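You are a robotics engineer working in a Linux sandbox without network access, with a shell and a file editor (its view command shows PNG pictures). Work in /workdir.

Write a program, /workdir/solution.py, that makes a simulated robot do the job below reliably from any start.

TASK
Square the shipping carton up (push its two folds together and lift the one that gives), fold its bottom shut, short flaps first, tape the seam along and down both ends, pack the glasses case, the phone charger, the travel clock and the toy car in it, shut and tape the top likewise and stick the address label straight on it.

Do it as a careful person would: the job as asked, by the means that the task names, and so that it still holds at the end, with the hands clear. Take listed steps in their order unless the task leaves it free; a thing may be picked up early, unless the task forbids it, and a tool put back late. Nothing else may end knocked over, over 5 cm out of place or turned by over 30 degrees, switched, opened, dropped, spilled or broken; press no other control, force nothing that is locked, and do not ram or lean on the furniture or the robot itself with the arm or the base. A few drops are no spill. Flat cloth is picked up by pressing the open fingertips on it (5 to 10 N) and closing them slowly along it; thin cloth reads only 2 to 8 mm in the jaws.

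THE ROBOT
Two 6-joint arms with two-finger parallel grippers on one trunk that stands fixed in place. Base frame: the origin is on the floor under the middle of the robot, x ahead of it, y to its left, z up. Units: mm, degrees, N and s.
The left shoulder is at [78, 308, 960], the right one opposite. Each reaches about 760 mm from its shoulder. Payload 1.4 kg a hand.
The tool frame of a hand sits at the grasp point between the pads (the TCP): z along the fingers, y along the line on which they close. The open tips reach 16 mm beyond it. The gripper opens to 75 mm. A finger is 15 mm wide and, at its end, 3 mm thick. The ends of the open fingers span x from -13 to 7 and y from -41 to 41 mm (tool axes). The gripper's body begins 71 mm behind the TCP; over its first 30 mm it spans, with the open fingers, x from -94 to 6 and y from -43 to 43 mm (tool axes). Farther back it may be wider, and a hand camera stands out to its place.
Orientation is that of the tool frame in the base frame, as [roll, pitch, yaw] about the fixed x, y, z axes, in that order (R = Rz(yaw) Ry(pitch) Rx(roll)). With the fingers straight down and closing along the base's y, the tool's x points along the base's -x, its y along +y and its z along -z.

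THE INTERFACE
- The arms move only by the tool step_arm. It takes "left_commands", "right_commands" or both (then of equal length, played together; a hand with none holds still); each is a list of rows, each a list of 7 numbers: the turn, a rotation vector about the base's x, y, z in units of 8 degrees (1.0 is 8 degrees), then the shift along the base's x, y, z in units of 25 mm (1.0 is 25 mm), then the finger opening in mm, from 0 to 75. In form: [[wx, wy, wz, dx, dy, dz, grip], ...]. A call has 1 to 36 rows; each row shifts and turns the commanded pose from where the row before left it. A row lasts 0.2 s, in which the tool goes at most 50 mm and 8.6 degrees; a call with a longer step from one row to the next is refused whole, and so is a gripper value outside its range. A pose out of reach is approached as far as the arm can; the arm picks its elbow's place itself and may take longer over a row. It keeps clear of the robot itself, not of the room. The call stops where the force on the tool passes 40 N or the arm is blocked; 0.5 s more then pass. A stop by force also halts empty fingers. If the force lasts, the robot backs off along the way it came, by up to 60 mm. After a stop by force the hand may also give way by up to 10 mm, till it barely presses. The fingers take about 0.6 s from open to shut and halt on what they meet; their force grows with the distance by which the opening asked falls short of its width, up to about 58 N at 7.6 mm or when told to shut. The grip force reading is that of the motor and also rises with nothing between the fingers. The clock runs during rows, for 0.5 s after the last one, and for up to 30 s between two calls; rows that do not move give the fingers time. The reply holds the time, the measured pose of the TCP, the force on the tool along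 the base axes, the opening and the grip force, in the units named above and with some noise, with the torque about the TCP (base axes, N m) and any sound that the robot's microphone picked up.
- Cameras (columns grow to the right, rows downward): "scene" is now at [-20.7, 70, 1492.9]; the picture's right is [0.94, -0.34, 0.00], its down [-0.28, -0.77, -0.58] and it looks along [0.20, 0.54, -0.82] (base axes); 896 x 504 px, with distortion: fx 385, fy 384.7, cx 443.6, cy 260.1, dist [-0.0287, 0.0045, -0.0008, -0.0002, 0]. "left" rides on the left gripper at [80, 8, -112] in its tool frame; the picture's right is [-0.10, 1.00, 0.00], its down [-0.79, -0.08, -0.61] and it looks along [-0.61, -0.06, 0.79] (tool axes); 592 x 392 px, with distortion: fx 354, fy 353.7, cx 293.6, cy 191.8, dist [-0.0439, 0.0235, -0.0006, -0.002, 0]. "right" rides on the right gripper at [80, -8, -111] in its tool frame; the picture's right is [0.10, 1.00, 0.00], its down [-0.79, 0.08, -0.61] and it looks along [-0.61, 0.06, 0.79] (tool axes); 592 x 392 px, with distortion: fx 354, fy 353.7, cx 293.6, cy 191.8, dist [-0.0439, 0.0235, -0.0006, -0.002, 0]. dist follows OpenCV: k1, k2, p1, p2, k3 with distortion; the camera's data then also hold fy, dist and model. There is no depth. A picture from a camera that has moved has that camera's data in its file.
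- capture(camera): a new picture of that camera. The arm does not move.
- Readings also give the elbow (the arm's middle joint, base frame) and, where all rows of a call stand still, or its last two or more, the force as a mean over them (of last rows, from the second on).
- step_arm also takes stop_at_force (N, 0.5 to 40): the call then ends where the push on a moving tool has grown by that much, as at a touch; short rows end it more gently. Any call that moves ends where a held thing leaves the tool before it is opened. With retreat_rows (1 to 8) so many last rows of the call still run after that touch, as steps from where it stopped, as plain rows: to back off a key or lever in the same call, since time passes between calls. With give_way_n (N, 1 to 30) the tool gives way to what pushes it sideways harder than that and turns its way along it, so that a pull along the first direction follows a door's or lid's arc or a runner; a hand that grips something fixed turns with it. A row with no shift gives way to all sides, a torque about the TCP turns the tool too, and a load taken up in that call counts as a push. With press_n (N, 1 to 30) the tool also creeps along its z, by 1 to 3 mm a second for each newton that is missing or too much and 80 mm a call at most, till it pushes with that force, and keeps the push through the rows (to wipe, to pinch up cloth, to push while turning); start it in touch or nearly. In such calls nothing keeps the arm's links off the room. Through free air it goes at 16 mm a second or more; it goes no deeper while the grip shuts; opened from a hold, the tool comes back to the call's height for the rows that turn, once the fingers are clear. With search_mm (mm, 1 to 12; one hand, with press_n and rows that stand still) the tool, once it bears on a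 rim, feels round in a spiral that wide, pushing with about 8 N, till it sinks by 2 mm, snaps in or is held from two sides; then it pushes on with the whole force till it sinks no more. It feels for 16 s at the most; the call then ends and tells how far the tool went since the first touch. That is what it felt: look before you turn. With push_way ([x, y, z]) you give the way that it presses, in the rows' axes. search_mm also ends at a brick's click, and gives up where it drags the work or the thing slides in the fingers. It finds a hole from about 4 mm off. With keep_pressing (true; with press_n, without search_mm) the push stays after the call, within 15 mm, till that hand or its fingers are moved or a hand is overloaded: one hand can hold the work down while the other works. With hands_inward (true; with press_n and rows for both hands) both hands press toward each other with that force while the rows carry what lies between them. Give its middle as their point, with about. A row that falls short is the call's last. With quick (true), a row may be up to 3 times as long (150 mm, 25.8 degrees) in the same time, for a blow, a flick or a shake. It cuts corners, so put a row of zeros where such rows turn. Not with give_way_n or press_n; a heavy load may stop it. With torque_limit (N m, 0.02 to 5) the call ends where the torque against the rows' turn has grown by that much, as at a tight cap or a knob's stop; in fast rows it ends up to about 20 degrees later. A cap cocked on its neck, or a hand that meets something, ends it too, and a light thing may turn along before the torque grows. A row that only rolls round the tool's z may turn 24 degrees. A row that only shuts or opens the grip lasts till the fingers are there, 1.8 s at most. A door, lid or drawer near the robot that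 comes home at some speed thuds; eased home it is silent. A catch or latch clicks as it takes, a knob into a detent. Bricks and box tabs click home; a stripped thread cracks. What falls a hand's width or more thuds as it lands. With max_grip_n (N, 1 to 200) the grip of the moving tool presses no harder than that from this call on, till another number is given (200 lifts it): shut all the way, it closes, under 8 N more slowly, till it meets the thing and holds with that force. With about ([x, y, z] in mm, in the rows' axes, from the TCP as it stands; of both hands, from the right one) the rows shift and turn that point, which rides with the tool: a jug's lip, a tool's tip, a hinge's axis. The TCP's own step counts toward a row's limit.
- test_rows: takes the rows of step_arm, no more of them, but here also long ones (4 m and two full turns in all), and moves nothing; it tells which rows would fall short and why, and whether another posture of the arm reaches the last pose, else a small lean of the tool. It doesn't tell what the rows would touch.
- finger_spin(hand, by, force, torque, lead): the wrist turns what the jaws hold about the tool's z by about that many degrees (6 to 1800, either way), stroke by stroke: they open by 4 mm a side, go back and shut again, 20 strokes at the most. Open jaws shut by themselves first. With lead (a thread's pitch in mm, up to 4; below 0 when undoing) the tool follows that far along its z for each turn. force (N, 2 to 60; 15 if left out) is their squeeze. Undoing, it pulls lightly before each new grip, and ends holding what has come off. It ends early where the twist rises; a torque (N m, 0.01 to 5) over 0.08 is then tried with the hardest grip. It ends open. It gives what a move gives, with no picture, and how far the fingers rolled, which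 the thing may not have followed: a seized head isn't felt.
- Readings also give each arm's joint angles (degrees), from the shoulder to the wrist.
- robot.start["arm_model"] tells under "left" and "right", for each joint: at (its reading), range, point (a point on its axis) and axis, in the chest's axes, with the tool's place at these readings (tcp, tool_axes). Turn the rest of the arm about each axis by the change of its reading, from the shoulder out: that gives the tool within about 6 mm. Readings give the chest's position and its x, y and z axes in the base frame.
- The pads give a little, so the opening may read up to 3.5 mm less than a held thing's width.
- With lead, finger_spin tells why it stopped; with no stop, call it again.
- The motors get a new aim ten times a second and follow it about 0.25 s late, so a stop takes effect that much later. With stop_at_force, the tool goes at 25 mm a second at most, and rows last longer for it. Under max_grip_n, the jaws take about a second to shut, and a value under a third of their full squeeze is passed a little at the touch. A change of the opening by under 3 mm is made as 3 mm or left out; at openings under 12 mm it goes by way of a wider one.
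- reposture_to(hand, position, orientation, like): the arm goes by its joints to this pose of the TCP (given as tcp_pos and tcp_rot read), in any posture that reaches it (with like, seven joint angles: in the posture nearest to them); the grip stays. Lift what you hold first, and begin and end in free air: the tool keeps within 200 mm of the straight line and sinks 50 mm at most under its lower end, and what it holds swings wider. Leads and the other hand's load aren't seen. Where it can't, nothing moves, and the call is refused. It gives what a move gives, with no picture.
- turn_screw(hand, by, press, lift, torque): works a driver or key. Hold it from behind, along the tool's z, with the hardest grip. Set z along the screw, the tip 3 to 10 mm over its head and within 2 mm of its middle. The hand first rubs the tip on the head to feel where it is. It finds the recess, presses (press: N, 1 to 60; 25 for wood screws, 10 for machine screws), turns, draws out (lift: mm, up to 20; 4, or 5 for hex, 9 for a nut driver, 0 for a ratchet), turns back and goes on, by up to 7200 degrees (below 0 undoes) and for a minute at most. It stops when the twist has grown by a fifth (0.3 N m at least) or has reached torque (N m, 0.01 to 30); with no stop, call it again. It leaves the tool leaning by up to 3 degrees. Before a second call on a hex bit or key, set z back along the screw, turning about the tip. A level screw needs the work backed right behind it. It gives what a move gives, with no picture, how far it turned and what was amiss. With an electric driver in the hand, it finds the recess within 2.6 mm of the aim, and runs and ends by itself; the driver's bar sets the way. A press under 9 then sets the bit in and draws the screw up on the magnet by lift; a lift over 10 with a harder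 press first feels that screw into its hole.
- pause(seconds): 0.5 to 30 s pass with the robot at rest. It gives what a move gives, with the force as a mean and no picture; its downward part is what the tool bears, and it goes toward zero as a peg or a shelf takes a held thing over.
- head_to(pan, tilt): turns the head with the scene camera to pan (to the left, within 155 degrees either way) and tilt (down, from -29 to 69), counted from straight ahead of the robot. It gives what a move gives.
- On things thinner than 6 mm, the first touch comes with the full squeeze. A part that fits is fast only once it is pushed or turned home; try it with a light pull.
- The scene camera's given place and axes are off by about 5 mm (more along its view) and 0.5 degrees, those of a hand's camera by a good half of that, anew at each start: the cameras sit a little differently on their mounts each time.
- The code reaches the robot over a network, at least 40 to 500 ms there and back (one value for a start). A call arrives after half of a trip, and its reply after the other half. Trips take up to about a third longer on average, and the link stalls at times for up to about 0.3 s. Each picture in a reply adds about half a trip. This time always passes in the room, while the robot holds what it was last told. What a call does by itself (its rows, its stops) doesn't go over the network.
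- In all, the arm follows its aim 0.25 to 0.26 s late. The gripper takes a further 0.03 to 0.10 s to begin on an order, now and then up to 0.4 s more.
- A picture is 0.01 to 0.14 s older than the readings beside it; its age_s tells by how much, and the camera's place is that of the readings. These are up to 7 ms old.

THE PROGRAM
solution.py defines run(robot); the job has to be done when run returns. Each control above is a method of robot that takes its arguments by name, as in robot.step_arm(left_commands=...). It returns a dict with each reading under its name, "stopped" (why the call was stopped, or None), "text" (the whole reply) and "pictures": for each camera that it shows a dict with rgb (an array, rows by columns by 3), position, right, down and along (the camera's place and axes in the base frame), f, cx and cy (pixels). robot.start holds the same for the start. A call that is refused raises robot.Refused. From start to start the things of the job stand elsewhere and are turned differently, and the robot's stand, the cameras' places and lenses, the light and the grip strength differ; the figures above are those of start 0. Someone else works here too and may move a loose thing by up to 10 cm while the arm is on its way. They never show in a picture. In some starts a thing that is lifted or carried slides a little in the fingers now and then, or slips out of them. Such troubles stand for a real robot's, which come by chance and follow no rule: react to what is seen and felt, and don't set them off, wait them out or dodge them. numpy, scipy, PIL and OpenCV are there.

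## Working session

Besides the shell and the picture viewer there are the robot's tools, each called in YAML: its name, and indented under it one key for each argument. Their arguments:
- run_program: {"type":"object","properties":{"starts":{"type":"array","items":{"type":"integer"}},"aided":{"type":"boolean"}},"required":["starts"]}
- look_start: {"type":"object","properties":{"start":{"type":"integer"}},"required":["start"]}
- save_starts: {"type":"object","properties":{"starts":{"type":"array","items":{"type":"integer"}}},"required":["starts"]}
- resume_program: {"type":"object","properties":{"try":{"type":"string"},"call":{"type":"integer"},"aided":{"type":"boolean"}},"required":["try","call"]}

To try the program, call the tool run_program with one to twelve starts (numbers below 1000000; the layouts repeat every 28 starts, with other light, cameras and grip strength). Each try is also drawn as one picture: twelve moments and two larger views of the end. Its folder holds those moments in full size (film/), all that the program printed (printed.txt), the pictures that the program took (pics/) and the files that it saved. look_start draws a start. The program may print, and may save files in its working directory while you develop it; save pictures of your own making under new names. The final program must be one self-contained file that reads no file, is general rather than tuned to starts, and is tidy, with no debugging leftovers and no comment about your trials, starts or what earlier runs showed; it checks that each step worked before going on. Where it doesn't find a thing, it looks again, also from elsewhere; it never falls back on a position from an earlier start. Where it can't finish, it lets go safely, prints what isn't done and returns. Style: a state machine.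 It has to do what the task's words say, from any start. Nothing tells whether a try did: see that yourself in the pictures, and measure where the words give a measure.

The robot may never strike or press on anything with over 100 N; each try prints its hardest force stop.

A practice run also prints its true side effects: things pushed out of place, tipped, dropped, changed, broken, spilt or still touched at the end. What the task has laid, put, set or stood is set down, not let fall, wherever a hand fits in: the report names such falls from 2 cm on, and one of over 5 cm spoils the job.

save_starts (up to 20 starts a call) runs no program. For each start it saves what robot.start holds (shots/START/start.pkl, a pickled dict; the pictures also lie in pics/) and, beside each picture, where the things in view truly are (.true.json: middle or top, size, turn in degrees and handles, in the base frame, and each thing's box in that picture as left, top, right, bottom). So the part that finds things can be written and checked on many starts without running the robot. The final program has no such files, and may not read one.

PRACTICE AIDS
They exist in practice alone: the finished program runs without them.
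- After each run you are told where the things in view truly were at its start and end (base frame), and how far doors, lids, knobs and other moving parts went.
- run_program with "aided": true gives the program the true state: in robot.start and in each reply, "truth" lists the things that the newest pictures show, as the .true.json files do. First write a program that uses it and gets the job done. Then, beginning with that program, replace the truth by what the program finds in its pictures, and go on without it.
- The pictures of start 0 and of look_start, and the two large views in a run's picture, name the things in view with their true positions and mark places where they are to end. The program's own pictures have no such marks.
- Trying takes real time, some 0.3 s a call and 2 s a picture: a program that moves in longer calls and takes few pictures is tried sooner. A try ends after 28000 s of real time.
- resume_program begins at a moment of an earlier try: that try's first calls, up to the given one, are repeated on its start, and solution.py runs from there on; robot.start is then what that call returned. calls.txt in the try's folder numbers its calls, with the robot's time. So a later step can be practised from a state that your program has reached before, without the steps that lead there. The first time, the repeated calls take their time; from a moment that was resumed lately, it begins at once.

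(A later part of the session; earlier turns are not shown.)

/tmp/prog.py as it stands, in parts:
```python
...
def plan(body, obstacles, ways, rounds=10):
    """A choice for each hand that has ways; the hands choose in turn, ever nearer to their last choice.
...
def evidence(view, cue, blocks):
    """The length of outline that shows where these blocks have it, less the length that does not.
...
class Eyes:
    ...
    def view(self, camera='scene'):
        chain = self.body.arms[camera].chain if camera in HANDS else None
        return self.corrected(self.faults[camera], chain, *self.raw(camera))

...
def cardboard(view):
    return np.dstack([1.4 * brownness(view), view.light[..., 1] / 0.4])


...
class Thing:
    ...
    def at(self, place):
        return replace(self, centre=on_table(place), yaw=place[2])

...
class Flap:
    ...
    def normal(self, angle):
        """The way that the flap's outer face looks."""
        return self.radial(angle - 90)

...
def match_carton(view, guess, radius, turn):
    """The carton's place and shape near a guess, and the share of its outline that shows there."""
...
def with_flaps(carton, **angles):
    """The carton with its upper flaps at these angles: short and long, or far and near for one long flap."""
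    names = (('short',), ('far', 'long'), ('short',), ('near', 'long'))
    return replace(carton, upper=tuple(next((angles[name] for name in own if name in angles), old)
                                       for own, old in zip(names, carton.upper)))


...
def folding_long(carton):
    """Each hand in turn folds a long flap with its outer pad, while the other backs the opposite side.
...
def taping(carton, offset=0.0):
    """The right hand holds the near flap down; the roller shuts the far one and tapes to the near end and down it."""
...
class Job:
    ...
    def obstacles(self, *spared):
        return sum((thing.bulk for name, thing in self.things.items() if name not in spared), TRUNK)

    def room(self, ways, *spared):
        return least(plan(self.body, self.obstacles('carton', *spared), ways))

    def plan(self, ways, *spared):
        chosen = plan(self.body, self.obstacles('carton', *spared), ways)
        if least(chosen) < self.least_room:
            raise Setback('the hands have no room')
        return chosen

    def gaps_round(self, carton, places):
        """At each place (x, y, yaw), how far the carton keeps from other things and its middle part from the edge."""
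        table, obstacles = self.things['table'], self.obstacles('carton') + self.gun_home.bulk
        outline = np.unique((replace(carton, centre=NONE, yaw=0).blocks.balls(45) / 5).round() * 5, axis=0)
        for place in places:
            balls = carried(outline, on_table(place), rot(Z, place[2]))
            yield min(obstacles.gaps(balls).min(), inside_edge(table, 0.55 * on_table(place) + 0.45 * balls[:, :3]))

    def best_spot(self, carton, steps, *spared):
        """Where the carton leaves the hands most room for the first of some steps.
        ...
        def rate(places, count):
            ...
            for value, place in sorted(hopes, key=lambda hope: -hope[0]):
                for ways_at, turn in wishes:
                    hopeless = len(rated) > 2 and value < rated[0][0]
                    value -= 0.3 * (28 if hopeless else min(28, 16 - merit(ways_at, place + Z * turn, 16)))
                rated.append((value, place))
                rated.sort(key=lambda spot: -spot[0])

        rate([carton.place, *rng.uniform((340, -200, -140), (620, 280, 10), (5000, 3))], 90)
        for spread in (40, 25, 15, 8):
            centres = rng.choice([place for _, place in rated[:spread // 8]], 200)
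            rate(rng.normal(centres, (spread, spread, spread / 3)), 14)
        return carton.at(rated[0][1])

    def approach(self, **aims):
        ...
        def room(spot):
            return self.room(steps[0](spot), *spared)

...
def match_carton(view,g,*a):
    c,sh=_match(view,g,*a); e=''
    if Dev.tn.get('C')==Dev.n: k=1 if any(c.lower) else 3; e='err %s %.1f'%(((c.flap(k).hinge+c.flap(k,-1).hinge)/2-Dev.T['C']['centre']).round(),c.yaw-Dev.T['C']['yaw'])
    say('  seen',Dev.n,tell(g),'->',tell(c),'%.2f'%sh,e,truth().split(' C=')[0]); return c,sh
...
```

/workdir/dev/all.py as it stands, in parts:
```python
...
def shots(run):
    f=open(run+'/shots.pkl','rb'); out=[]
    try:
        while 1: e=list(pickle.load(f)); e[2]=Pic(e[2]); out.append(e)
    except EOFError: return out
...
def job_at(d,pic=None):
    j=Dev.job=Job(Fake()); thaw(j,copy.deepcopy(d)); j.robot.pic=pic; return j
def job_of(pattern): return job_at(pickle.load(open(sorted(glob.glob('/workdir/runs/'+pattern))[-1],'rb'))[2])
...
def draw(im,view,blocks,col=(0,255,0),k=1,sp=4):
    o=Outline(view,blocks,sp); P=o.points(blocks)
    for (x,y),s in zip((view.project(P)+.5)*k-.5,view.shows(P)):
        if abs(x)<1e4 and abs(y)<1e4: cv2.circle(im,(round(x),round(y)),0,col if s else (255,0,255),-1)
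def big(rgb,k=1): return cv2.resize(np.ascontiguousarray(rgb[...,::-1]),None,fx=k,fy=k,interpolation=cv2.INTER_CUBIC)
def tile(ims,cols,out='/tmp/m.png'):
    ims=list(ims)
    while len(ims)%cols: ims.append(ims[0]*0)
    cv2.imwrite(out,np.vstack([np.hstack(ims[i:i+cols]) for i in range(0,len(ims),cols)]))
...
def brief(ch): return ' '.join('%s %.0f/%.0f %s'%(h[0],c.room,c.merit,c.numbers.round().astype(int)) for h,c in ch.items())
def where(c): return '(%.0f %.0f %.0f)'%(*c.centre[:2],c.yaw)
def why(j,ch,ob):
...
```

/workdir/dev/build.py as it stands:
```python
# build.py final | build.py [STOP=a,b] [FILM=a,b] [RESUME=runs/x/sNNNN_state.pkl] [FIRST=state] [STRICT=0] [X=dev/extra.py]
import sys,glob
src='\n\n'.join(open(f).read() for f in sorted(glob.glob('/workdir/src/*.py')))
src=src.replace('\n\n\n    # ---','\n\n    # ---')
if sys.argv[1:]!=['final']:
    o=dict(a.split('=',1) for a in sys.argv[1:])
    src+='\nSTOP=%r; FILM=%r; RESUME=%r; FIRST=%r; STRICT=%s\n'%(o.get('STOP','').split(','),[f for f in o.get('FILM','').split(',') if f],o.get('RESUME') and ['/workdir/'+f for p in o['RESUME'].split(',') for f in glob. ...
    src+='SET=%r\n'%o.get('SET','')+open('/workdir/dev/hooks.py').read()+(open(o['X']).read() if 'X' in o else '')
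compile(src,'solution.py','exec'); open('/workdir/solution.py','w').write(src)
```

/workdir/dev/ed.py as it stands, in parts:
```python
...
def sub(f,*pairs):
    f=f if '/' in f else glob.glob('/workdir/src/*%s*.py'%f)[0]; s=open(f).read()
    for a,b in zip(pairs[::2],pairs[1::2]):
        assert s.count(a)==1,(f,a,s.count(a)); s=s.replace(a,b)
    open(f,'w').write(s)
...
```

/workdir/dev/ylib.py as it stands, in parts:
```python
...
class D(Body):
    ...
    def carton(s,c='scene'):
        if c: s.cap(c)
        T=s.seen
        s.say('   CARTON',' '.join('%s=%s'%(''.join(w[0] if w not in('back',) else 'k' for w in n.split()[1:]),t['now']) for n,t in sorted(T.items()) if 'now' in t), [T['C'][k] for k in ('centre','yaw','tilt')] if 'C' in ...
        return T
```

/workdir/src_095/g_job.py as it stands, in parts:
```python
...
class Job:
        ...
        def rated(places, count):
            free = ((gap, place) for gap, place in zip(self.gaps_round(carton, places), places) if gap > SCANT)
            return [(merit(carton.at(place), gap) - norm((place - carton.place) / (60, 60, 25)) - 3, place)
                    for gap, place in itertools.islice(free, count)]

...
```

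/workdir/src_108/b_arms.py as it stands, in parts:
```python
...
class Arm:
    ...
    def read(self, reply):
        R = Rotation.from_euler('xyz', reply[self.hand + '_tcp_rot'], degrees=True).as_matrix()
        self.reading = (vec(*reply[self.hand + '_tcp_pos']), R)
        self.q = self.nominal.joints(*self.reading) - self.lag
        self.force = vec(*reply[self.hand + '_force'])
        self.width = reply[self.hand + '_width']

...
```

```bash
cd /workdir && cat > /tmp/t3.py <<'EOF'
exec(open('/workdir/dev/all.py').read())
j=job_of('109_start103/s0564*')
c=j.things['carton']; ob=j.obstacles('carton')
for sb in (0,1,2):
  j.setbacks=sb
  for steps in ([folding_long],[folding_long,taping]):
    g=j.best_spot(c,steps); ch=plan(j.body,ob,folding_long(g))
    print(len(steps),where(g),'gap %.0f'%next(j.gaps_round(c,[g.place])),brief(ch),why(j,ch,ob),'tape %.0f'%j.room(taping(g)),flush=True)
EOF
time python3 /tmp/t3.py; grep -n "def insist" -A32 src/b_arms.py; grep -h -A12 "^== fold_long" runs/10[059]_*/log.txt | grep "plan l" | grep -v "\] r .*\[ *-\?[0-9]\+ \+-\?[0-9]\+ \+-\?[0-9]\+ \+-\?[0-9]" | awk '{print $3}' | sort -n | tr '\n' ' '
```

```text
1 (471 27 -44) gap 7 l 10/7 [26 35  0] r 10/10 [16 -4  0] l[26 35  0] 11:lo2@0 12:arm3@7 | r[16 -4  0] 12:arm10@7 14:hi3@0 tape 25
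2 (472 39 -30) gap 7 l 4/-1 [33 31  0] r 4/4 [14  0  0] l[33 31  0] 6:arm1@7 | r[14  0  0] 6:arm11@7 7:lo5@12 tape 16
1 (469 33 -47) gap 6 l 10/6 [27 36  0] r 10/10 [15  0  0] l[27 36  0] 10:lo2@0 12:arm1@7 | r[15  0  0] 12:arm10@7 19:hi3@0 tape -4
2 (478 30 -44) gap 11 l 10/6 [27 36  0] r 6/6 [15  0  0] l[27 36  0] 10:lo2@0 12:arm1@7 | r[15  0  0] 6:hi3@0 12:arm10@7 18:lo2@23 tape 22
1 (473 65 -31) gap 7 l 4/-2 [33 32  0] r 4/4 [15 -1  0] l[33 32  0] 6:arm11@5 | r[15 -1  0] 6:arm11@7 17:hi3@0 17:lo5@12 tape 8
2 (482 53 -32) gap 17 l 4/-2 [33 33  0] r 4/4 [15 -1  0] l[33 33  0] 6:arm11@5 23:lo2@0 | r[15 -1  0] 6:arm11@7 15:lo5@12 17:hi3@0 tape 17
358:    def insist(self, **paths):
359-        """Lead hands against something that yields; each pushes the harder, the more it stays behind."""
360-        more = dict.fromkeys(paths, 0.0)
361-        for aims in zip(*paths.values()):
362-            for _ in range(4):
363-                harder = {hand: aim.by(push=aim.push * (1 + more[hand] / max(norm(aim.push), 3)))
364-                          for hand, aim in zip(paths, aims)}
365-                self.go(may_slip=True, step=7, turn=4, **harder)
366-                lacks = {hand: self.arms[hand].lack() for hand in paths}
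367-                more = {hand: np.clip(more[hand] + np.clip(lack / 6, -1.5, 1.5), -2, 7) * bool(lack)
368-                        for hand, lack in lacks.items()}
369-                if max(lacks.values()) < 6:
370-                    break
371-            if max(lacks.values()) > 20:
372-                raise Setback('the card does not yield')
373-
374-    def feel(self, hand, way, aim):
375-        """Press lightly on a surface at an aim; tell by how much it lies off the aim."""
376-        self.go(step=5, **{hand: [aim.by(push=NONE), aim.by(way, push=way * 4)]})
377-        return way * dot(self.arms[hand].here(aim.at).point - aim.point, way)
378-
379-    def set_grip(self, force=200, **openings):
380-        for hand, opening in openings.items():
381-            self.arms[hand].grip = opening
382-        self.move(rest=2, max_grip_n=force, **{hand: self.arms[hand].aim for hand in openings})
383-
384-    def set_down(self, hand):
385-        """Lower what a hand holds till it rests on something, and let go."""
386-        arm = self.arms[hand]
387-        height = TABLE.gaps(arm.balls(arm.q)).min()
388-        self.move(step=5, stop_at_force=8, **{hand: arm.here().by(Z * -height)})
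389-        arm.let_go()
390-        self.set_grip(**{hand: 75})
4/-1 4/-1 4/-2 6/3 7/3 7/3 8/3 8/3 8/3 8/3 9/7 9/7 10/4 10/6 10/6 10/6 10/6 10/6 10/6 10/6 10/6 10/6 10/6 10/7 10/7 10/7 10/7 10/7 10/7 10/7 10/7 10/7 10/7 10/7 10/7 10/7 10/7 10/8 10/8 10/8 11/6 13/7 13/8 14/10 14/10 14/10 14/10 14/10 14/10 14/11 14/11 14/11 14/11 14/11 14/11 14/11 14/12 14/12 14/12 14/12 14/12 14/12 14/12 14/9 15/12 15/12 15/12 15/12 15/12 15/13 15/13 15/13 15/13 16/13 16/14 21/18 23/21 25/20 25/22 25/24 25/24 25/24 25/24 25/24 25/24 25/25 25/25 25/25 25/25 25/25 25/25 25/25 
real	3m3.678s
user	2m49.396s
sys	0m14.378s
```

```bash
cd /workdir && cat > /tmp/e.py <<'EOF'
exec(open('/workdir/dev/ed.py').read())
sub('g_job','''        for spread in (40, 25, 15, 8):
            centres = rng.choice([place for _, place in rated[:spread // 8]], 200)
            rate(rng.normal(centres, (spread, spread, spread / 3)), 14)
        return carton.at(rated[0][1])
''','''        for good_enough in (9, 7, 6, 0):
            for spread in (40, 25, 15, 8):
                centres = rng.choice([place for _, place in rated[:spread // 8]], 200)
                rate(rng.normal(centres, (spread, spread, 2 + spread / 3)), 14)
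            if self.room(steps[0](carton.at(rated[0][1])), *spared) > good_enough:
                break
        return carton.at(rated[0][1])
''')
EOF
python3 /tmp/e.py; cat > /tmp/t3.py <<'EOF'
exec(open('/workdir/dev/all.py').read())
j=job_of('109_start103/s0564*')
c=j.things['carton']; ob=j.obstacles('carton')
for sb in map(int,sys.argv[1:]):
  j.setbacks=sb
  for steps in ([folding_long,taping],):
    g=j.best_spot(c,steps); ch=plan(j.body,ob,folding_long(g))
    print(len(steps),where(g),'gap %.0f'%next(j.gaps_round(c,[g.place])),brief(ch),'tape %.0f'%j.room(taping(g)),flush=True)
EOF
time (python3 /tmp/t3.py 0 1 2 & python3 /tmp/t3.py 3 4 5; wait)
```

```text
2 (472 39 -45) gap 8 l 10/6 [26 35  0] r 9/9 [15  0  0] tape 8
2 (475 33 -45) gap 11 l 10/6 [27 36  0] r 9/9 [15  0  0] tape 14
2 (473 26 -45) gap 8 l 10/6 [26 36  0] r 10/10 [15  1  0] tape 20
2 (469 60 -51) gap 7 l 10/6 [26 38  0] r 10/10 [15  2  0] tape -43
2 (472 26 -45) gap 7 l 10/6 [26 36  0] r 10/10 [15  1  0] tape 21
2 (471 27 -43) gap 7 l 10/6 [26 35  0] r 10/10 [15  0  0] tape 25
real	1m47.930s
user	2m55.179s
sys	0m15.127s
```

```bash
cd /workdir; python3 dev/build.py RESUME='109_start103/s0564*' STRICT=6; sed -n '51,131p' runs/109_start103/log.txt | cut -c1-170
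```

```text
== fold_short_flaps 107 t 297.9 cpu 92.8
  plan l 25/25 [  0 -14   0   0   0] r 25/22 [-3 44  0  0  0]
114 perf l 0,-1,0 p0 w40 r 2,4,0 p0 w40  C=420,53,866/-62/90
  seen 116 (490 92 -60.3) S c90 [0 0 0 0] -> (486 98 -60.7) S c88 [0 0 0 0] 0.76 err [-2. 10.  1.] 1.3 
  seen 116 (490 92 -60.3) S c74 [0 0 0 0] -> (486 98 -60.7) S c88 [0 0 0 0] 0.76 err [-2. 10.  1.] 1.3 
  plan l 18/17 [11 21  0] r 18/15 [ 12 -35   0]
120 insi l 3,-4,1 p2 w75 r -3,5,-2 p2 w75 lbf=5 rbf=4 rw=87 C=416,61,866/-62/90
121 insi l 1,-2,2 p4 w75 r 0,0,0 p4 w75 lbf=16 rbf=12 rw=87 C=417,61,866/-62/90
122 insi l 1,-1,2 p4 w75 r 2,-1,2 p4 w75 lbf=30 rbf=26 rw=87 C=418,62,866/-62/90
123 insi l 1,-2,2 p4 w75 r 1,0,2 p4 w75 lbf=46 rbf=42 rw=87 C=418,62,866/-62/90
124 insi l 1,-3,1 p4 w75 r 1,2,2 p5 w75 lbf=60 rbf=58 rw=87 C=418,62,866/-62/90
125 insi l 1,-3,2 p4 w75 r 0,2,1 p5 w75 lbf=73 rbf=74 rw=87 C=417,61,866/-63/90
126 insi l 2,-4,0 p4 w75 r -1,2,1 p5 w75 lbf=88 rbf=88 rw=88 C=417,61,866/-63/90
127 insi l 2,-3,3 p3 w60 r -4,2,-5 p4 w60 lbf=116 rbf=127 rw=88 C=416,60,866/-63/90
128 insi l 3,-1,2 p4 w40 r -5,2,-1 p3 w40 lbf=139 rbf=142 rw=88 C=416,61,866/-64/90
129 insi l -1,2,-1 p4 w30 r -4,0,-4 p3 w30 lbf=150 rbf=153 rw=87 C=416,61,866/-63/90
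130 insi l -3,2,-4 p4 w18 r -3,-1,-7 p3 w18 lbf=163 rbf=165 rw=87 C=414,61,866/-63/90
131 insi l -3,0,-3 p3 w34 r -5,2,-6 p2 w34 lbf=152 rbf=153 rw=87 C=415,61,866/-63/90
132 insi l 2,-3,2 p0 w64 r -4,6,-1 p0 w64 lbf=122 rbf=121 rw=87 C=417,59,866/-64/90
133 insi l -1,-1,-1 p0 w75 r -2,3,2 p0 w74 lbf=97 rbf=98 rw=87 C=418,58,866/-64/90
134 insi l 0,0,1 p0 w75 r 0,2,-1 p0 w74 lbf=97 rbf=98 rw=87 C=418,58,866/-64/90
  seen 136 (486 98 -60.7) S c90 [89  0 89  0] -> (489 100 -66.7) S c90 [93  0 88  0] 0.57 err [ 1. 12.  1.] -2.7 lbf=97
  seen 136 (486 98 -60.7) S c88 [0 0 0 0] -> (486 96 -61.9) S c86 [0 0 0 0] 0.68 err [-2.  6.  1.] 2.1 lbf=97
  seen 136 (486 98 -60.7) S c90 [89  0 89  0] -> (489 100 -66.7) S c90 [93  0 88  0] 0.57 err [ 1. 12.  1.] -2.7 lbf=97
  seen 136 (486 98 -60.7) S c88 [0 0 0 0] -> (486 96 -61.9) S c86 [0 0 0 0] 0.68 err [-2.  6.  1.] 2.1 lbf=97
SETBACK a short flap still stands up ['fold_short_flaps']
== recover 136 t 386.0 cpu 158.0
138 reco l -4,-1,2 p0 w75  C=418,58,866/-64/90
140 reco r -1,0,0 p0 w74  C=418,58,866/-64/90
141 back l -3,-1,0 p0 w75  C=418,58,866/-64/90
142 back r -2,0,2 p0 w74  C=418,58,866/-64/90
  seen 144 (486 96 -61.9) S c86 [0 0 0 0] -> (486 96 -61.9) S c86 [0 0 0 0] 0.67 err [-2.  6.  1.] 2.1 lbf=97
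  seen 144 (486 96 -61.9) S c86 [0 0 0 0] -> (486 96 -61.9) S c86 [0 0 0 0] 0.67 err [-2.  6.  1.] 2.1 lbf=97
== fold_short_flaps 144 t 398.1 cpu 160.9
  plan l 25/25 [ -1 -13   0   0   0] r 25/22 [-3 43  0  1  0]
153 perf l 0,-1,-1 p0 w40 r 0,3,1 p0 w40 lbf=97 rbf=98 rw=87 C=418,58,866/-64/90
  seen 155 (486 96 -61.9) S c90 [0 0 0 0] -> (486 96 -61.8) S c86 [0 0 0 0] 0.68 err [-2.  6.  1.] 2.2 lbf=97
  seen 155 (486 96 -61.9) S c86 [0 0 0 0] -> (486 96 -61.8) S c86 [0 0 0 0] 0.68 err [-2.  6.  1.] 2.2 lbf=97
  seen 155 (486 96 -61.9) S c90 [0 0 0 0] -> (486 96 -61.8) S c86 [0 0 0 0] 0.68 err [-2.  6.  1.] 2.2 lbf=97
  seen 155 (486 96 -61.9) S c86 [0 0 0 0] -> (486 96 -61.8) S c86 [0 0 0 0] 0.68 err [-2.  6.  1.] 2.2 lbf=97
SETBACK the carton is out of square ['fold_short_flaps']
== recover 155 t 450.6 cpu 215.2
157 reco l -3,0,1 p0 w65 lbf=97 C=418,58,866/-64/90
159 reco r -2,0,0 p0 w64 lbf=97 C=418,58,866/-64/90
160 back l -2,-1,1 p0 w65 lbf=97 C=418,58,866/-64/90
161 back r -2,0,1 p0 w64 lbf=97 C=418,58,866/-64/90
  seen 163 (486 96 -61.8) S c86 [0 0 0 0] -> (486 96 -61.8) S c86 [0 0 0 0] 0.67 err [-2.  6.  1.] 2.2 lbf=97
  seen 163 (486 96 -61.8) S c86 [0 0 0 0] -> (486 96 -61.8) S c86 [0 0 0 0] 0.67 err [-2.  6.  1.] 2.2 lbf=97
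== fold_short_flaps 163 t 465.5 cpu 218.1
  plan l 25/25 [  2 -14   0   0   0] r 25/22 [-3 43  0  1  0]
171 perf l 0,-1,1 p0 w40 r 0,1,1 p0 w40 lbf=94 rbf=94 rw=87 C=417,58,866/-65/90
  seen 173 (483 88 -86.6) S c90 [0 0 0 0] -> (507 80 -90.4) S c88 [0 0 0 0] 0.42 err [13. 25.  1.] -25.4 lbf=94
  seen 173 (486 96 -61.8) S c86 [0 0 0 0] -> (486 95 -62.3) S c86 [0 0 0 0] 0.64 err [-2.  6.  1.] 2.7 lbf=94
  seen 173 (483 88 -86.6) S c90 [0 0 0 0] -> (486 95 -62.3) S c86 [0 0 0 0] 0.64 err [-2.  6.  1.] 2.7 lbf=94
  seen 173 (486 96 -61.8) S c86 [0 0 0 0] -> (486 95 -62.3) S c86 [0 0 0 0] 0.64 err [-2.  6.  1.] 2.7 lbf=94
  plan l 25/25 [  5 -15   0   0   0] r 25/21 [-3 54  0  0 -2]
179 perf l -1,-1,0 p0 w40 r 1,-1,2 p0 w40 lbf=93 rbf=94 rw=87 C=401,56,866/-76/90
  seen 181 (465 157 -107.5) S c86 [0 0 0 0] -> (441 198 -116.6) S c43 [0 0 0 0] 0.33 err [ 16. 214.   1.] -40.6 
  seen 181 (486 95 -62.3) S c86 [0 0 0 0] -> (474 79 -74.7) S c88 [0 0 0 0] 0.50 err [-1.  5.  1.] 1.3 
  seen 181 (465 157 -107.5) S c86 [0 0 0 0] -> (474 79 -74.7) S c88 [0 0 0 0] 0.50 err [-1.  5.  1.] 1.3 
  seen 181 (486 95 -62.3) S c86 [0 0 0 0] -> (474 79 -74.7) S c88 [0 0 0 0] 0.50 err [-1.  5.  1.] 1.3 
  seen 181 (465 157 -107.5) S c86 [0 0 0 0] -> (474 79 -74.7) S c88 [0 0 0 0] 0.50 err [-1.  5.  1.] 1.3 
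  seen 181 (486 95 -62.3) S c86 [0 0 0 0] -> (474 79 -74.7) S c88 [0 0 0 0] 0.50 err [-1.  5.  1.] 1.3 
  plan l 18/17 [11 21  0] r 18/16 [ 12 -33   0]
184 insi l 0,-8,4 p2 w75 r -6,10,3 p2 w75 lbf=93 rbf=94 rw=87 C=401,56,866/-76/90
185 insi l 0,-14,3 p3 w75 r -9,15,0 p3 w75 lbf=93 rbf=94 rw=87 C=401,56,866/-76/90
186 insi l -1,-11,1 p3 w75 r -9,11,0 p3 w75 lbf=93 rbf=94 rw=87 C=401,56,866/-76/90
187 insi l -3,-7,-4 p3 w75 r -10,8,-7 p3 w75 lbf=93 rbf=94 rw=87 C=401,56,866/-76/90
188 insi l -5,-3,-7 p3 w75 r -11,2,-12 p3 w75 lbf=93 rbf=94 rw=87 C=401,56,866/-76/90
189 insi l -7,1,-10 p3 w75 r -11,-2,-16 p3 w75 lbf=93 rbf=94 rw=87 C=401,56,866/-76/90
190 insi l -9,3,-10 p3 w75 r -10,-5,-13 p3 w75 lbf=101 rbf=105 rw=87 C=401,56,866/-76/90
191 insi l -3,0,-1 p2 w60 r -4,0,-1 p2 w60 lbf=125 rbf=124 rw=87 C=402,57,866/-76/90
192 insi l 0,-3,2 p2 w40 r -2,3,2 p2 w38 lbf=140 rbf=143 rw=87 C=402,60,866/-76/90
193 insi l 0,0,-1 p2 w30 r -1,-1,-1 p2 w30 lbf=151 rbf=152 rw=86 C=403,58,866/-76/90
194 insi l -1,1,-3 p2 w17 r 0,-2,-4 p2 w18 lbf=164 rbf=164 rw=86 C=403,58,866/-75/90
195 insi l 0,-3,-1 p2 w34 r -2,1,-1 p2 w34 lbf=149 rbf=151 rw=86 C=403,59,866/-76/90
196 insi l 2,-4,2 p0 w64 r 0,6,2 p0 w64 lbf=121 rbf=121 rw=87 C=403,58,866/-76/90
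197 insi l 0,-2,1 p0 w75 r -1,3,-1 p0 w74 lbf=101 rbf=101 rw=87 C=403,58,866/-76/90
198 insi l 0,-2,3 p0 w75 r 2,3,0 p0 w74 lbf=101 rbf=101 rw=87 C=403,58,866/-76/90
  seen 200 (474 79 -74.7) S c90 [89  0 89  0] -> (475 81 -76.6) S c90 [89  0 92  0] 0.72 err [-3.  5.  1.] -0.6 
  seen 200 (474 79 -74.7) S c88 [0 0 0 0] -> (476 79 -74.8) S c87 [0 0 0 0] 0.50 err [-2.  5.  1.] 1.2 
```

resume_program:
  try: "109_start103"
  call: 564
  aided: true

```text
start 103: the program ran to its end; ended at 2160 s after 201 calls; force stops 0; side effects: none; picture: runs/112_start103/film.png
truly, at the start (base frame, mm): glasses case middle [472.0, -229.0, 762.0], turned 90.0 degrees; shipping carton inside top [492.0, 222.0, 818.0], turned -94.0 degrees; phone charger middle [559.0, -309.0, 758.0], turned 84.0 degrees; travel clock middle [565.0, -234.0, 772.0], turned 93.0 degrees; toy car middle [568.0, -156.0, 763.0], turned 91.0 degrees; address label middle [748.0, -208.0, 815.0], turned -81.0 degrees; shipping carton back bottom flap middle [438.0, 75.0, 751.0], turned to 0.0 degrees (shut 90.0, open 0.0); shipping carton right bottom flap middle [439.0, 40.0, 744.0], turned to -0.0 degrees (shut 90.0, open 0.0); shipping carton front bottom flap middle [448.0, 225.0, 742.0], turned to 0.0 degrees (shut 90.0, open 0.0); shipping carton left bottom flap middle [455.0, 260.0, 748.0], turned to 0.0 degrees (shut 90.0, open 0.0); shipping carton back wall middle [526.0, 69.0, 751.0], turned to 178.0 degrees (shut 90.0, open 0.0); lost property tray middle [517.0, -230.0, 747.0], turned 88.0 degrees; shipping carton right wall middle [524.0, 34.0, 744.0], turned to 2.0 degrees (shut 90.0, open 0.0); shipping carton left wall middle [539.0, 254.0, 748.0], turned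 to 2.0 degrees (shut 90.0, open 0.0); shipping carton back top flap middle [615.0, 63.0, 751.0], turned to 0.0 degrees (shut 90.0, open 0.0); shipping carton right top flap middle [609.0, 28.0, 744.0], turned to -0.0 degrees (shut 90.0, open 0.0)
truly, at the end (base frame, mm): shipping carton middle [582.0, 111.0, 792.0], turned -40.0 degrees; address label middle [488.0, 54.0, 845.0], turned -129.0 degrees
truly, parts that move: shipping carton back bottom flap turns from 90 (shut) to 0 (open) degrees: 0 at the start, -3.6 to 90.5 on the way, 90 at the end; shipping carton right bottom flap turns from 90 (shut) to 0 (open) degrees: -0 at the start, -0 to 165.1 on the way, 89.7 at the end; shipping carton front bottom flap turns from 90 (shut) to 0 (open) degrees: 0 at the start, -1.5 to 90.4 on the way, 90 at the end; shipping carton left bottom flap turns from 90 (shut) to 0 (open) degrees: 0 at the start, 0 to 164.4 on the way, 89.7 at the end; shipping carton back wall turns from 90 (shut) to 0 (open) degrees: 178 at the start, 45 to 178 on the way, 92.5 at the end; shipping carton right wall turns from 90 (shut) to 0 (open) degrees: 2 at the start, 2 to 135 on the way, 87.5 at the end; shipping carton left wall turns from 90 (shut) to 0 (open) degrees: 2 at the start, 2 to 135 on the way, 87.5 at the end; shipping carton back top flap turns from 90 (shut) to 0 (open) degrees: 0 at the start, -2.3 to 90.3 on the way, 90.3 at the end
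```

```bash
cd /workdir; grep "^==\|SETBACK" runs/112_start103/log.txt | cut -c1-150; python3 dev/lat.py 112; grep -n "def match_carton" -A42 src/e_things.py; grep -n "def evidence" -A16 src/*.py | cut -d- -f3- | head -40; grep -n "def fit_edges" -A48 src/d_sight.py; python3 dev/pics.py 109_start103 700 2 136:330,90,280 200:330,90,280
```

```text
== fold_long_flaps 564 t 0 cpu 1.2
== tape 603 t 1742.6 cpu 63.1
== tape 645 t 1835.8 cpu 68.3
== tidy_gun 710 t 2023.6 cpu 102.2
== take_label 714 t 2031.3 cpu 102.4
== stick_label 731 t 2066.2 cpu 104.0
== smooth_label 748 t 2092.4 cpu 104.5
== stop end 765 2159.5
112_start103 16,0,-5 | 7,3,-1
224:def match_carton(view, guess, radius, turn):
225-    """The carton's place and shape near a guess, and the share of its outline that shows there."""
226-    cue = cardboard(view)
227-    sprung = [10 < angle < 89.5 for angle in guess.upper]
228-
229-    def fitted(carton, flaps, reaches):
230-        def changed(by):
231-            shaped = replace(carton, corner=carton.corner + by[3], upper=tuple(carton.upper + by[4:8]))
232-            return shaped.moved(vec(*by[:2], 0), by[2])
233-
234-        def model(by):
235-            bent = changed(by)
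236-            frame, bent = bent.frame, replace(bent, lower=tuple(carton.lower + by[8:]))
237-            bent.frame = frame
238-            return [(view, bent.blocks)]
239-
240-        on_flaps = not carton.lying and not any(carton.lower)
241-        spread = vec(15, 15, 8, 10 * carton.slack, *flaps * vec(*sprung), *[flaps * on_flaps] * 4) + 0.001
242-        changes, shares = fit_edges(model, [cue], spread, reaches)
243-        return changed(changes), shares[0]
244-
245-    def likelihood(carton):
246-        return evidence(view, cue, carton.blocks) - abs(np.subtract(carton.upper, guess.upper)).sum() / 8
247-
248-    corners = [corner for corner in range(18, 125, 14) if abs(corner - guess.corner) < 2.5 * turn]
249-    yaws = guess.yaw + np.arange(-turn, turn + 1, 6)
250-    matches = sorted((scan(view, cue, replace(guess, corner=corner), radius, yaws, 9)
251-                      for corner in (corners if guess.slack else [guess.corner])), key=lambda match: -match[0])
252-    carton = max((fitted(match, 0, (8, 5, 3)) for _, match in matches[:3]), key=lambda fit: fit[1])[0]
253-    for side in (3, 1, 0, 2):
254-        if sprung[side]:
255-            angles = range(-6, 90 if side % 2 else 110, 4)
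256-            carton = max((carton.with_flap(side, angle) for angle in angles), key=likelihood)
257-    return fitted(carton, 3, (4, 3, 2))
258-
259-
260-def survey(view):
261-    """All things on the table as one view shows them, each with the score of its match."""
262-    found = {}
263-
264-    def find(thing, seeds, radius, yaws, stride):
265-        found[thing.name] = search(view, thing, seeds, radius, yaws, stride)
266-        return found[thing.name][1]
src/d_sight.py:154:def evidence(view, cue, blocks):
    """The length of outline that shows where these blocks have it, less the length that does not.

    Edges that lie on each other in the picture count once.
    """
    outline = Outline(view, blocks, 8.0)
    points = outline.points(blocks)
    pixels = view.project(points)
    strength = find_edges(cue, pixels, outline.normals(view, blocks), 1.5)[1]
    crowding = np.exp(-(norm(pixels - pixels[:, None]) / 6) ** 2).sum(axis=1)
    return 16 * dot((np.tanh(strength) - 0.55) / crowding, view.shows(points))


def blobs(view, cue, height, size, count=4):
    """The places at some height over the table where the cue stands out most over a patch of this size."""
    grid = np.stack(np.meshgrid(np.arange(-100, 1000, 5.0), np.arange(-900, 900, 5.0), [height]), axis=-1)[:, :, 0]
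    pixels = view.project(grid)
102:def fit_edges(model, cues, spread, reaches, spacing=6.0, covers=Blocks()):
103-    """The changes to a model that lay its outlines on the cues' edges, and each view's share of points that fit.
104-
105-    model(changes) gives a view and some blocks for each cue; spread is how large each change may well be.
106-    """
107-    changes = np.zeros(len(spread))
108-    for reach in reaches:
109-        scene = model(changes)
110-        outlines = [Outline(view, blocks, spacing, covers) for view, blocks in scene]
111-        found = []
112-        for (view, blocks), outline, cue in zip(scene, outlines, cues):
113-            points, normals = outline.points(blocks), outline.normals(view, blocks)
114-            found.append((normals, view.shows(points), *find_edges(cue, view.project(points), normals, reach)))
115-        normals, shown, offsets, strength = map(np.concatenate, zip(*found))
116-        places = [dot(normals, np.concatenate([view.project(outline.points(blocks))
117-                                               for (view, blocks), outline in zip(model(changes + nudge), outlines)]))
118-                  for nudge in np.vstack([0 * spread, np.diag(0.01 * spread)])]
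119-        slopes = (places[1:] - places[0]).T / (0.01 * spread)
120-        step, noise = np.zeros(len(spread)), max(0.6, reach / 4)
121-        for _ in range(6):
122-            weights = shown * np.clip(2 * strength - 0.6, 0, 1) / (noise ** 2 + (offsets - slopes @ step) ** 2)
123-            step = np.linalg.solve((slopes.T * weights) @ slopes + np.diag(spread ** -2.0),
124-                                   (slopes.T * weights) @ offsets - changes / spread ** 2)
125-        changes = changes + step
126-    return changes, [(shown & (abs(offsets) < 1.5) & (strength > 0.4)).sum() / max(shown.sum(), 0.25 * len(shown))
127-                     for _, shown, offsets, strength in found]
128-
129-
130-def scan(view, cue, thing, radius, yaws, stride=5.0, in_sight=0.75):
131-    """The place within a radius, and the yaw among those given, at which a thing's outline shows best.
132-
133-    Its score is the lower, the further the share of the outline that the robot leaves in sight falls short.
134-    """
135-    ticks = np.arange(-(radius // stride), radius // stride + 1) * stride
136-    shifts = np.stack(np.meshgrid(ticks, ticks, [0]), axis=-1).reshape(-1, 1, 3)
137-    open_view = 1 - view.hidden().astype(np.float32)
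138-    best = (-np.inf, thing)
139-    for yaw in yaws:
140-        turned = thing.moved(NONE, yaw - thing.yaw)
141-        blocks = turned.blocks
142-        outline = Outline(view, blocks, max(7.0, blocks.half.max() / 8))
143-        points = outline.points(blocks)
144-        aside = outline.normals(view, blocks) * (1.2 + 0.6 * stride * view.K[0, 0] / norm(thing.centre - view.p))
145-        pixels = view.project(points + shifts)
146-        clear = np.clip(contrast(sample(cue, pixels - aside), sample(cue, pixels + aside)), -0.5, 1.3)
147-        seen = sample(open_view, pixels)[..., 0]
148-        scores = dot(np.tanh(clear), seen) / np.maximum(seen.sum(axis=1), in_sight * len(points))
149-        if scores.max() > best[0]:
150-            best = (scores.max(), turned.moved(shifts[scores.argmax(), 0]))
```

View /tmp/m.png

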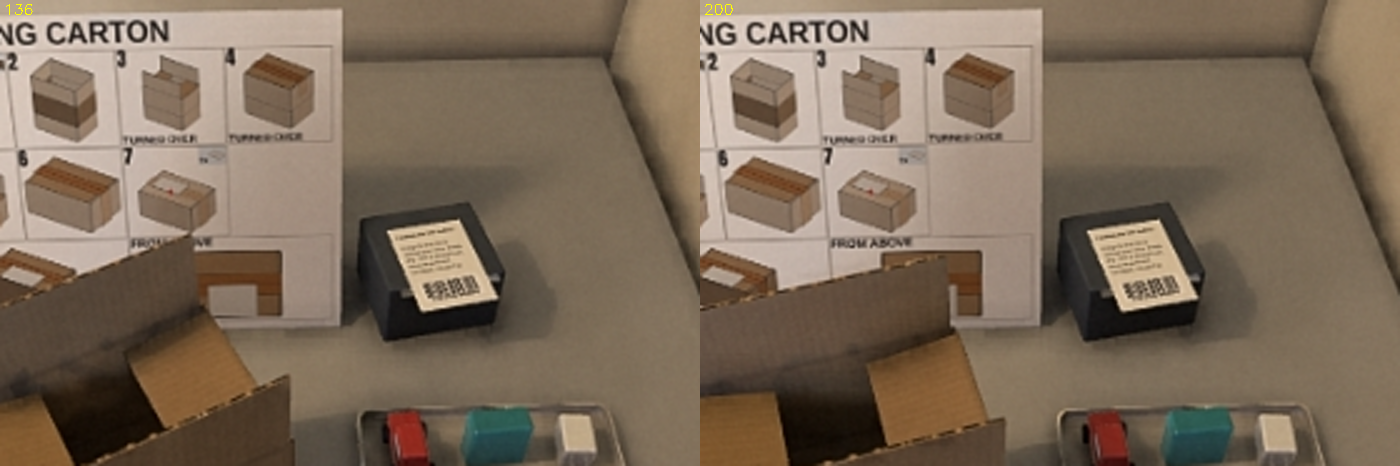

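```bash
cd /workdir && sed -n 1,80p dev/all.py | cut -c1-220; grep -n "def cardboard" -A12 src/*.py | cut -d- -f3-; grep -n "def slack" -B1 -A5 src/e_things.py; grep -n "def contrast" -A22 src/d_sight.py
```

```text
# the program's sources in one namespace
import glob,sys,pickle,json,time
open('/tmp/prog.py','w').write('\n\n'.join(open(f).read() for f in sorted(glob.glob('/workdir/src/*.py')))+'\nSTOP=FILM=[];RESUME=None;TRUTH=0\n'+open('/workdir/dev/hooks.py').read())
exec(compile(open('/tmp/prog.py').read(),'/tmp/prog.py','exec')); Dev.log=sys.stdout
class Pic(dict):
    def __getitem__(s,k): v=dict.__getitem__(s,k); return cv2.imdecode(v,1) if k=='rgb' and v.ndim<3 else v
def shots(run):
    f=open(run+'/shots.pkl','rb'); out=[]
    try:
        while 1: e=list(pickle.load(f)); e[2]=Pic(e[2]); out.append(e)
    except EOFError: return out
class Fake:
    class Refused(Exception): pass
    start=pickle.load(open('/workdir/shots/27/start.pkl','rb'))
    def capture(s,camera): return {'pictures':{camera:s.pic}}
def job_at(d,pic=None):
    j=Dev.job=Job(Fake()); thaw(j,copy.deepcopy(d)); j.robot.pic=pic; return j
def job_of(pattern): return job_at(pickle.load(open(sorted(glob.glob('/workdir/runs/'+pattern))[-1],'rb'))[2])
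np.set_printoptions(precision=1,suppress=True,linewidth=200)
def draw(im,view,blocks,col=(0,255,0),k=1,sp=4):
    o=Outline(view,blocks,sp); P=o.points(blocks)
    for (x,y),s in zip((view.project(P)+.5)*k-.5,view.shows(P)):
        if abs(x)<1e4 and abs(y)<1e4: cv2.circle(im,(round(x),round(y)),0,col if s else (255,0,255),-1)
def big(rgb,k=1): return cv2.resize(np.ascontiguousarray(rgb[...,::-1]),None,fx=k,fy=k,interpolation=cv2.INTER_CUBIC)
def tile(ims,cols,out='/tmp/m.png'):
    ims=list(ims)
    while len(ims)%cols: ims.append(ims[0]*0)
    cv2.imwrite(out,np.vstack([np.hstack(ims[i:i+cols]) for i in range(0,len(ims),cols)]))
TRUE={'tray':'lost property tray','feeder':'label feeder','label':'address label','gun':'red tape gun','case':'glasses case','charger':'phone charger','clock':'travel clock','car':'toy car'}

def layouts(pat='05[12]_*'):
    for run in sorted(glob.glob('/workdir/runs/'+pat),key=lambda r:int(r.split('start')[1])):
        s=int(run.split('start')[1]); f='/workdir/runs/layout%02d.pkl'%s
        if not os.path.exists(f):
            S=shots(run); j=job_at(S[-1][3]); T={t['name']:t for e in S[::-1] for t in e[4]}
            for n,t in TRUE.items():
                if t in T: j.things[n]=Thing(n,on_table(T[t]['centre']),T[t]['yaw'])
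            pickle.dump({n:(t.centre,t.yaw) for n,t in j.things.items()},open(f,'wb'))
    for f in sorted(glob.glob('/workdir/runs/layout*.pkl')):
        j=Dev.job=Job(Fake()); j.things={n:(Carton if n=='carton' else Thing)(n,*t) for n,t in pickle.load(open(f,'rb')).items()}
        for a in j.body.arms.values(): a.q=PARKED.copy(); a.forget()
        yield int(f[-6:-4]),j
def brief(ch): return ' '.join('%s %.0f/%.0f %s'%(h[0],c.room,c.merit,c.numbers.round().astype(int)) for h,c in ch.items())
def where(c): return '(%.0f %.0f %.0f)'%(*c.centre[:2],c.yaw)
def why(j,ch,ob):
    out=[]
    for h,c in ch.items():
        arm=j.body.arms[h]; L=[]
        for k,a in enumerate(c.aims):
            q=arm.joints(a); b=arm.balls(q,a.grip,c.ways.load)
            for n,v in (('lo',(q-Q_LOW)*(3,3,.9,3,3,3)),('hi',(Q_HIGH-q)*3),('near',a.near.gaps(b[:len(LEEWAY)])+LEEWAY),('tab',TABLE.gaps(b[:len(LEEWAY)])+LEEWAY),('ob',ob.gaps(b)+5*(b[:,3]<18)))+((('arm',gaps_between(b
                L.append((v.min(),n,v.argmin(),k))
        L.sort(); seen=[]
        for v,n,i,k in L:
            if n not in [s[1] for s in seen] and v<25 and len(seen)<3: seen.append((v,n,i,k))
        out.append('%s%s '%(h[0],c.numbers.round().astype(int))+' '.join('%.0f:%s%d@%d'%s for s in seen))
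    return ' | '.join(out)
def mock_at(n,state): return job_at(pickle.load(open('/tmp/mock_%d_%s.pkl'%(n,state),'rb')))
def topview(j,*extra,k=.4,arms=None):
    im=np.full((int(1100*k),int(1500*k),3),255,np.uint8); P=lambda p:(int((750-p[1])*k),int((1000-p[0])*k))
    def box(B,col):
        for b in B.balls(6): cv2.circle(im,P(b),0,col,-1)
    box(TRUNK,(0,0,0))
    for n,t in j.things.items(): box(t.blocks if n=='table' else t.bulk,(0,100,200) if n=='carton' else (120,120,120))
    for c in extra: box(c.blocks,(0,170,0))
    for B in arms or []:
        for b in B: cv2.circle(im,P(b),max(1,int(b[3]*k)),(255,0,0),1)
    return im
src/d_sight.py:276:def cardboard(view):
    return np.dstack([1.4 * brownness(view), view.light[..., 1] / 0.4])
150-    @property
151:    def slack(self):
152-        """Whether the walls are up, but free to swing out of square."""
153-        return self.corner > 10 and not any(self.lower) and max(self.upper) < 60
154-
155-    def with_flap(self, side, angle):
156-        return replace(self, upper=(*self.upper[:side], angle, *self.upper[side + 1:]))
59:def contrast(inside, outside):
60-    """With one channel, how much higher the inside is; with more, how much it differs."""
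61-    step = inside - outside
62-    return step[..., 0] if step.shape[-1] == 1 else norm(step)
63-
64-
65-class Outline:
66-    """Points on those edges of some blocks that a view shows against something farther off."""
67-
68-    def __init__(self, view, blocks, spacing, covers=Blocks()):
69-        index, local, along = blocks.edge_points(spacing)
70-        points = blocks.world(index, local)
71-        rays, distance = unit(points - view.p), norm(points - view.p)
72-        aside = unit(cross(rays, blocks.world(index, local + along) - points))
73-        one, other = (blocks.depths(view.p, unit(rays + sign * aside / distance[:, None])) - distance
74-                      for sign in (0.3, -0.3))
75-        keep = (np.minimum(one, other) > -4) & (np.minimum(one, other) < 12) & (np.maximum(one, other) > 25)
76-        keep &= covers.depths(view.p, rays) > distance - 2
77-        self.index, self.local, self.along = index[keep], local[keep], along[keep]
78-        self.outward = (aside * np.sign(one - other)[:, None])[keep]
79-
80-    def points(self, blocks):
81-        return blocks.world(self.index, self.local)
```

```bash
cd /workdir && cat > /tmp/t4.py <<'EOF'
exec(open('/workdir/dev/all.py').read())
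S=shots('runs/109_start103'); ims=[]
for n in (136,181):
    e=[e for e in S if e[0]==n and e[1]=='scene'][0]
    j=job_at(e[3],e[2]); v=j.eyes.view('scene'); cue=cardboard(v)
    c=j.things['carton']
    gs=[with_flaps(replace(c,corner=90),short=89),c]
    fits=[match_carton(v,g,36,12) for g in gs]
    fits.append(match_carton(v,gs[0].at(fits[1][0].place),0,0))
    for f,s in fits:
        im=big(e[2]['rgb'],2); draw(im,v,f.blocks,k=2); ims.append(im[380:860,400:860]); print(n,where(f),np.round(f.upper),s,evidence(v,cue,f.blocks))
tile(ims,3)
EOF
python3 /tmp/t4.py | grep -v seen
```

```text
136 (489 100 -67) [93.  0. 88.  0.] 0.5686274509803921 181.02408055850768
136 (486 96 -62) [0. 0. 0. 0.] 0.6765498652291105 209.74836836421346
136 (489 100 -67) [93.  0. 88.  0.] 0.5718954248366013 181.44694873301484
181 (473 80 -76) [87.  0. 88. -0.] 0.71 243.00901195843443
181 (474 79 -75) [ 0.  0.  0. -0.] 0.5015015015015015 70.64450411106307
181 (473 80 -76) [91.  0. 88. -0.] 0.6866666666666666 242.78172590266288
```

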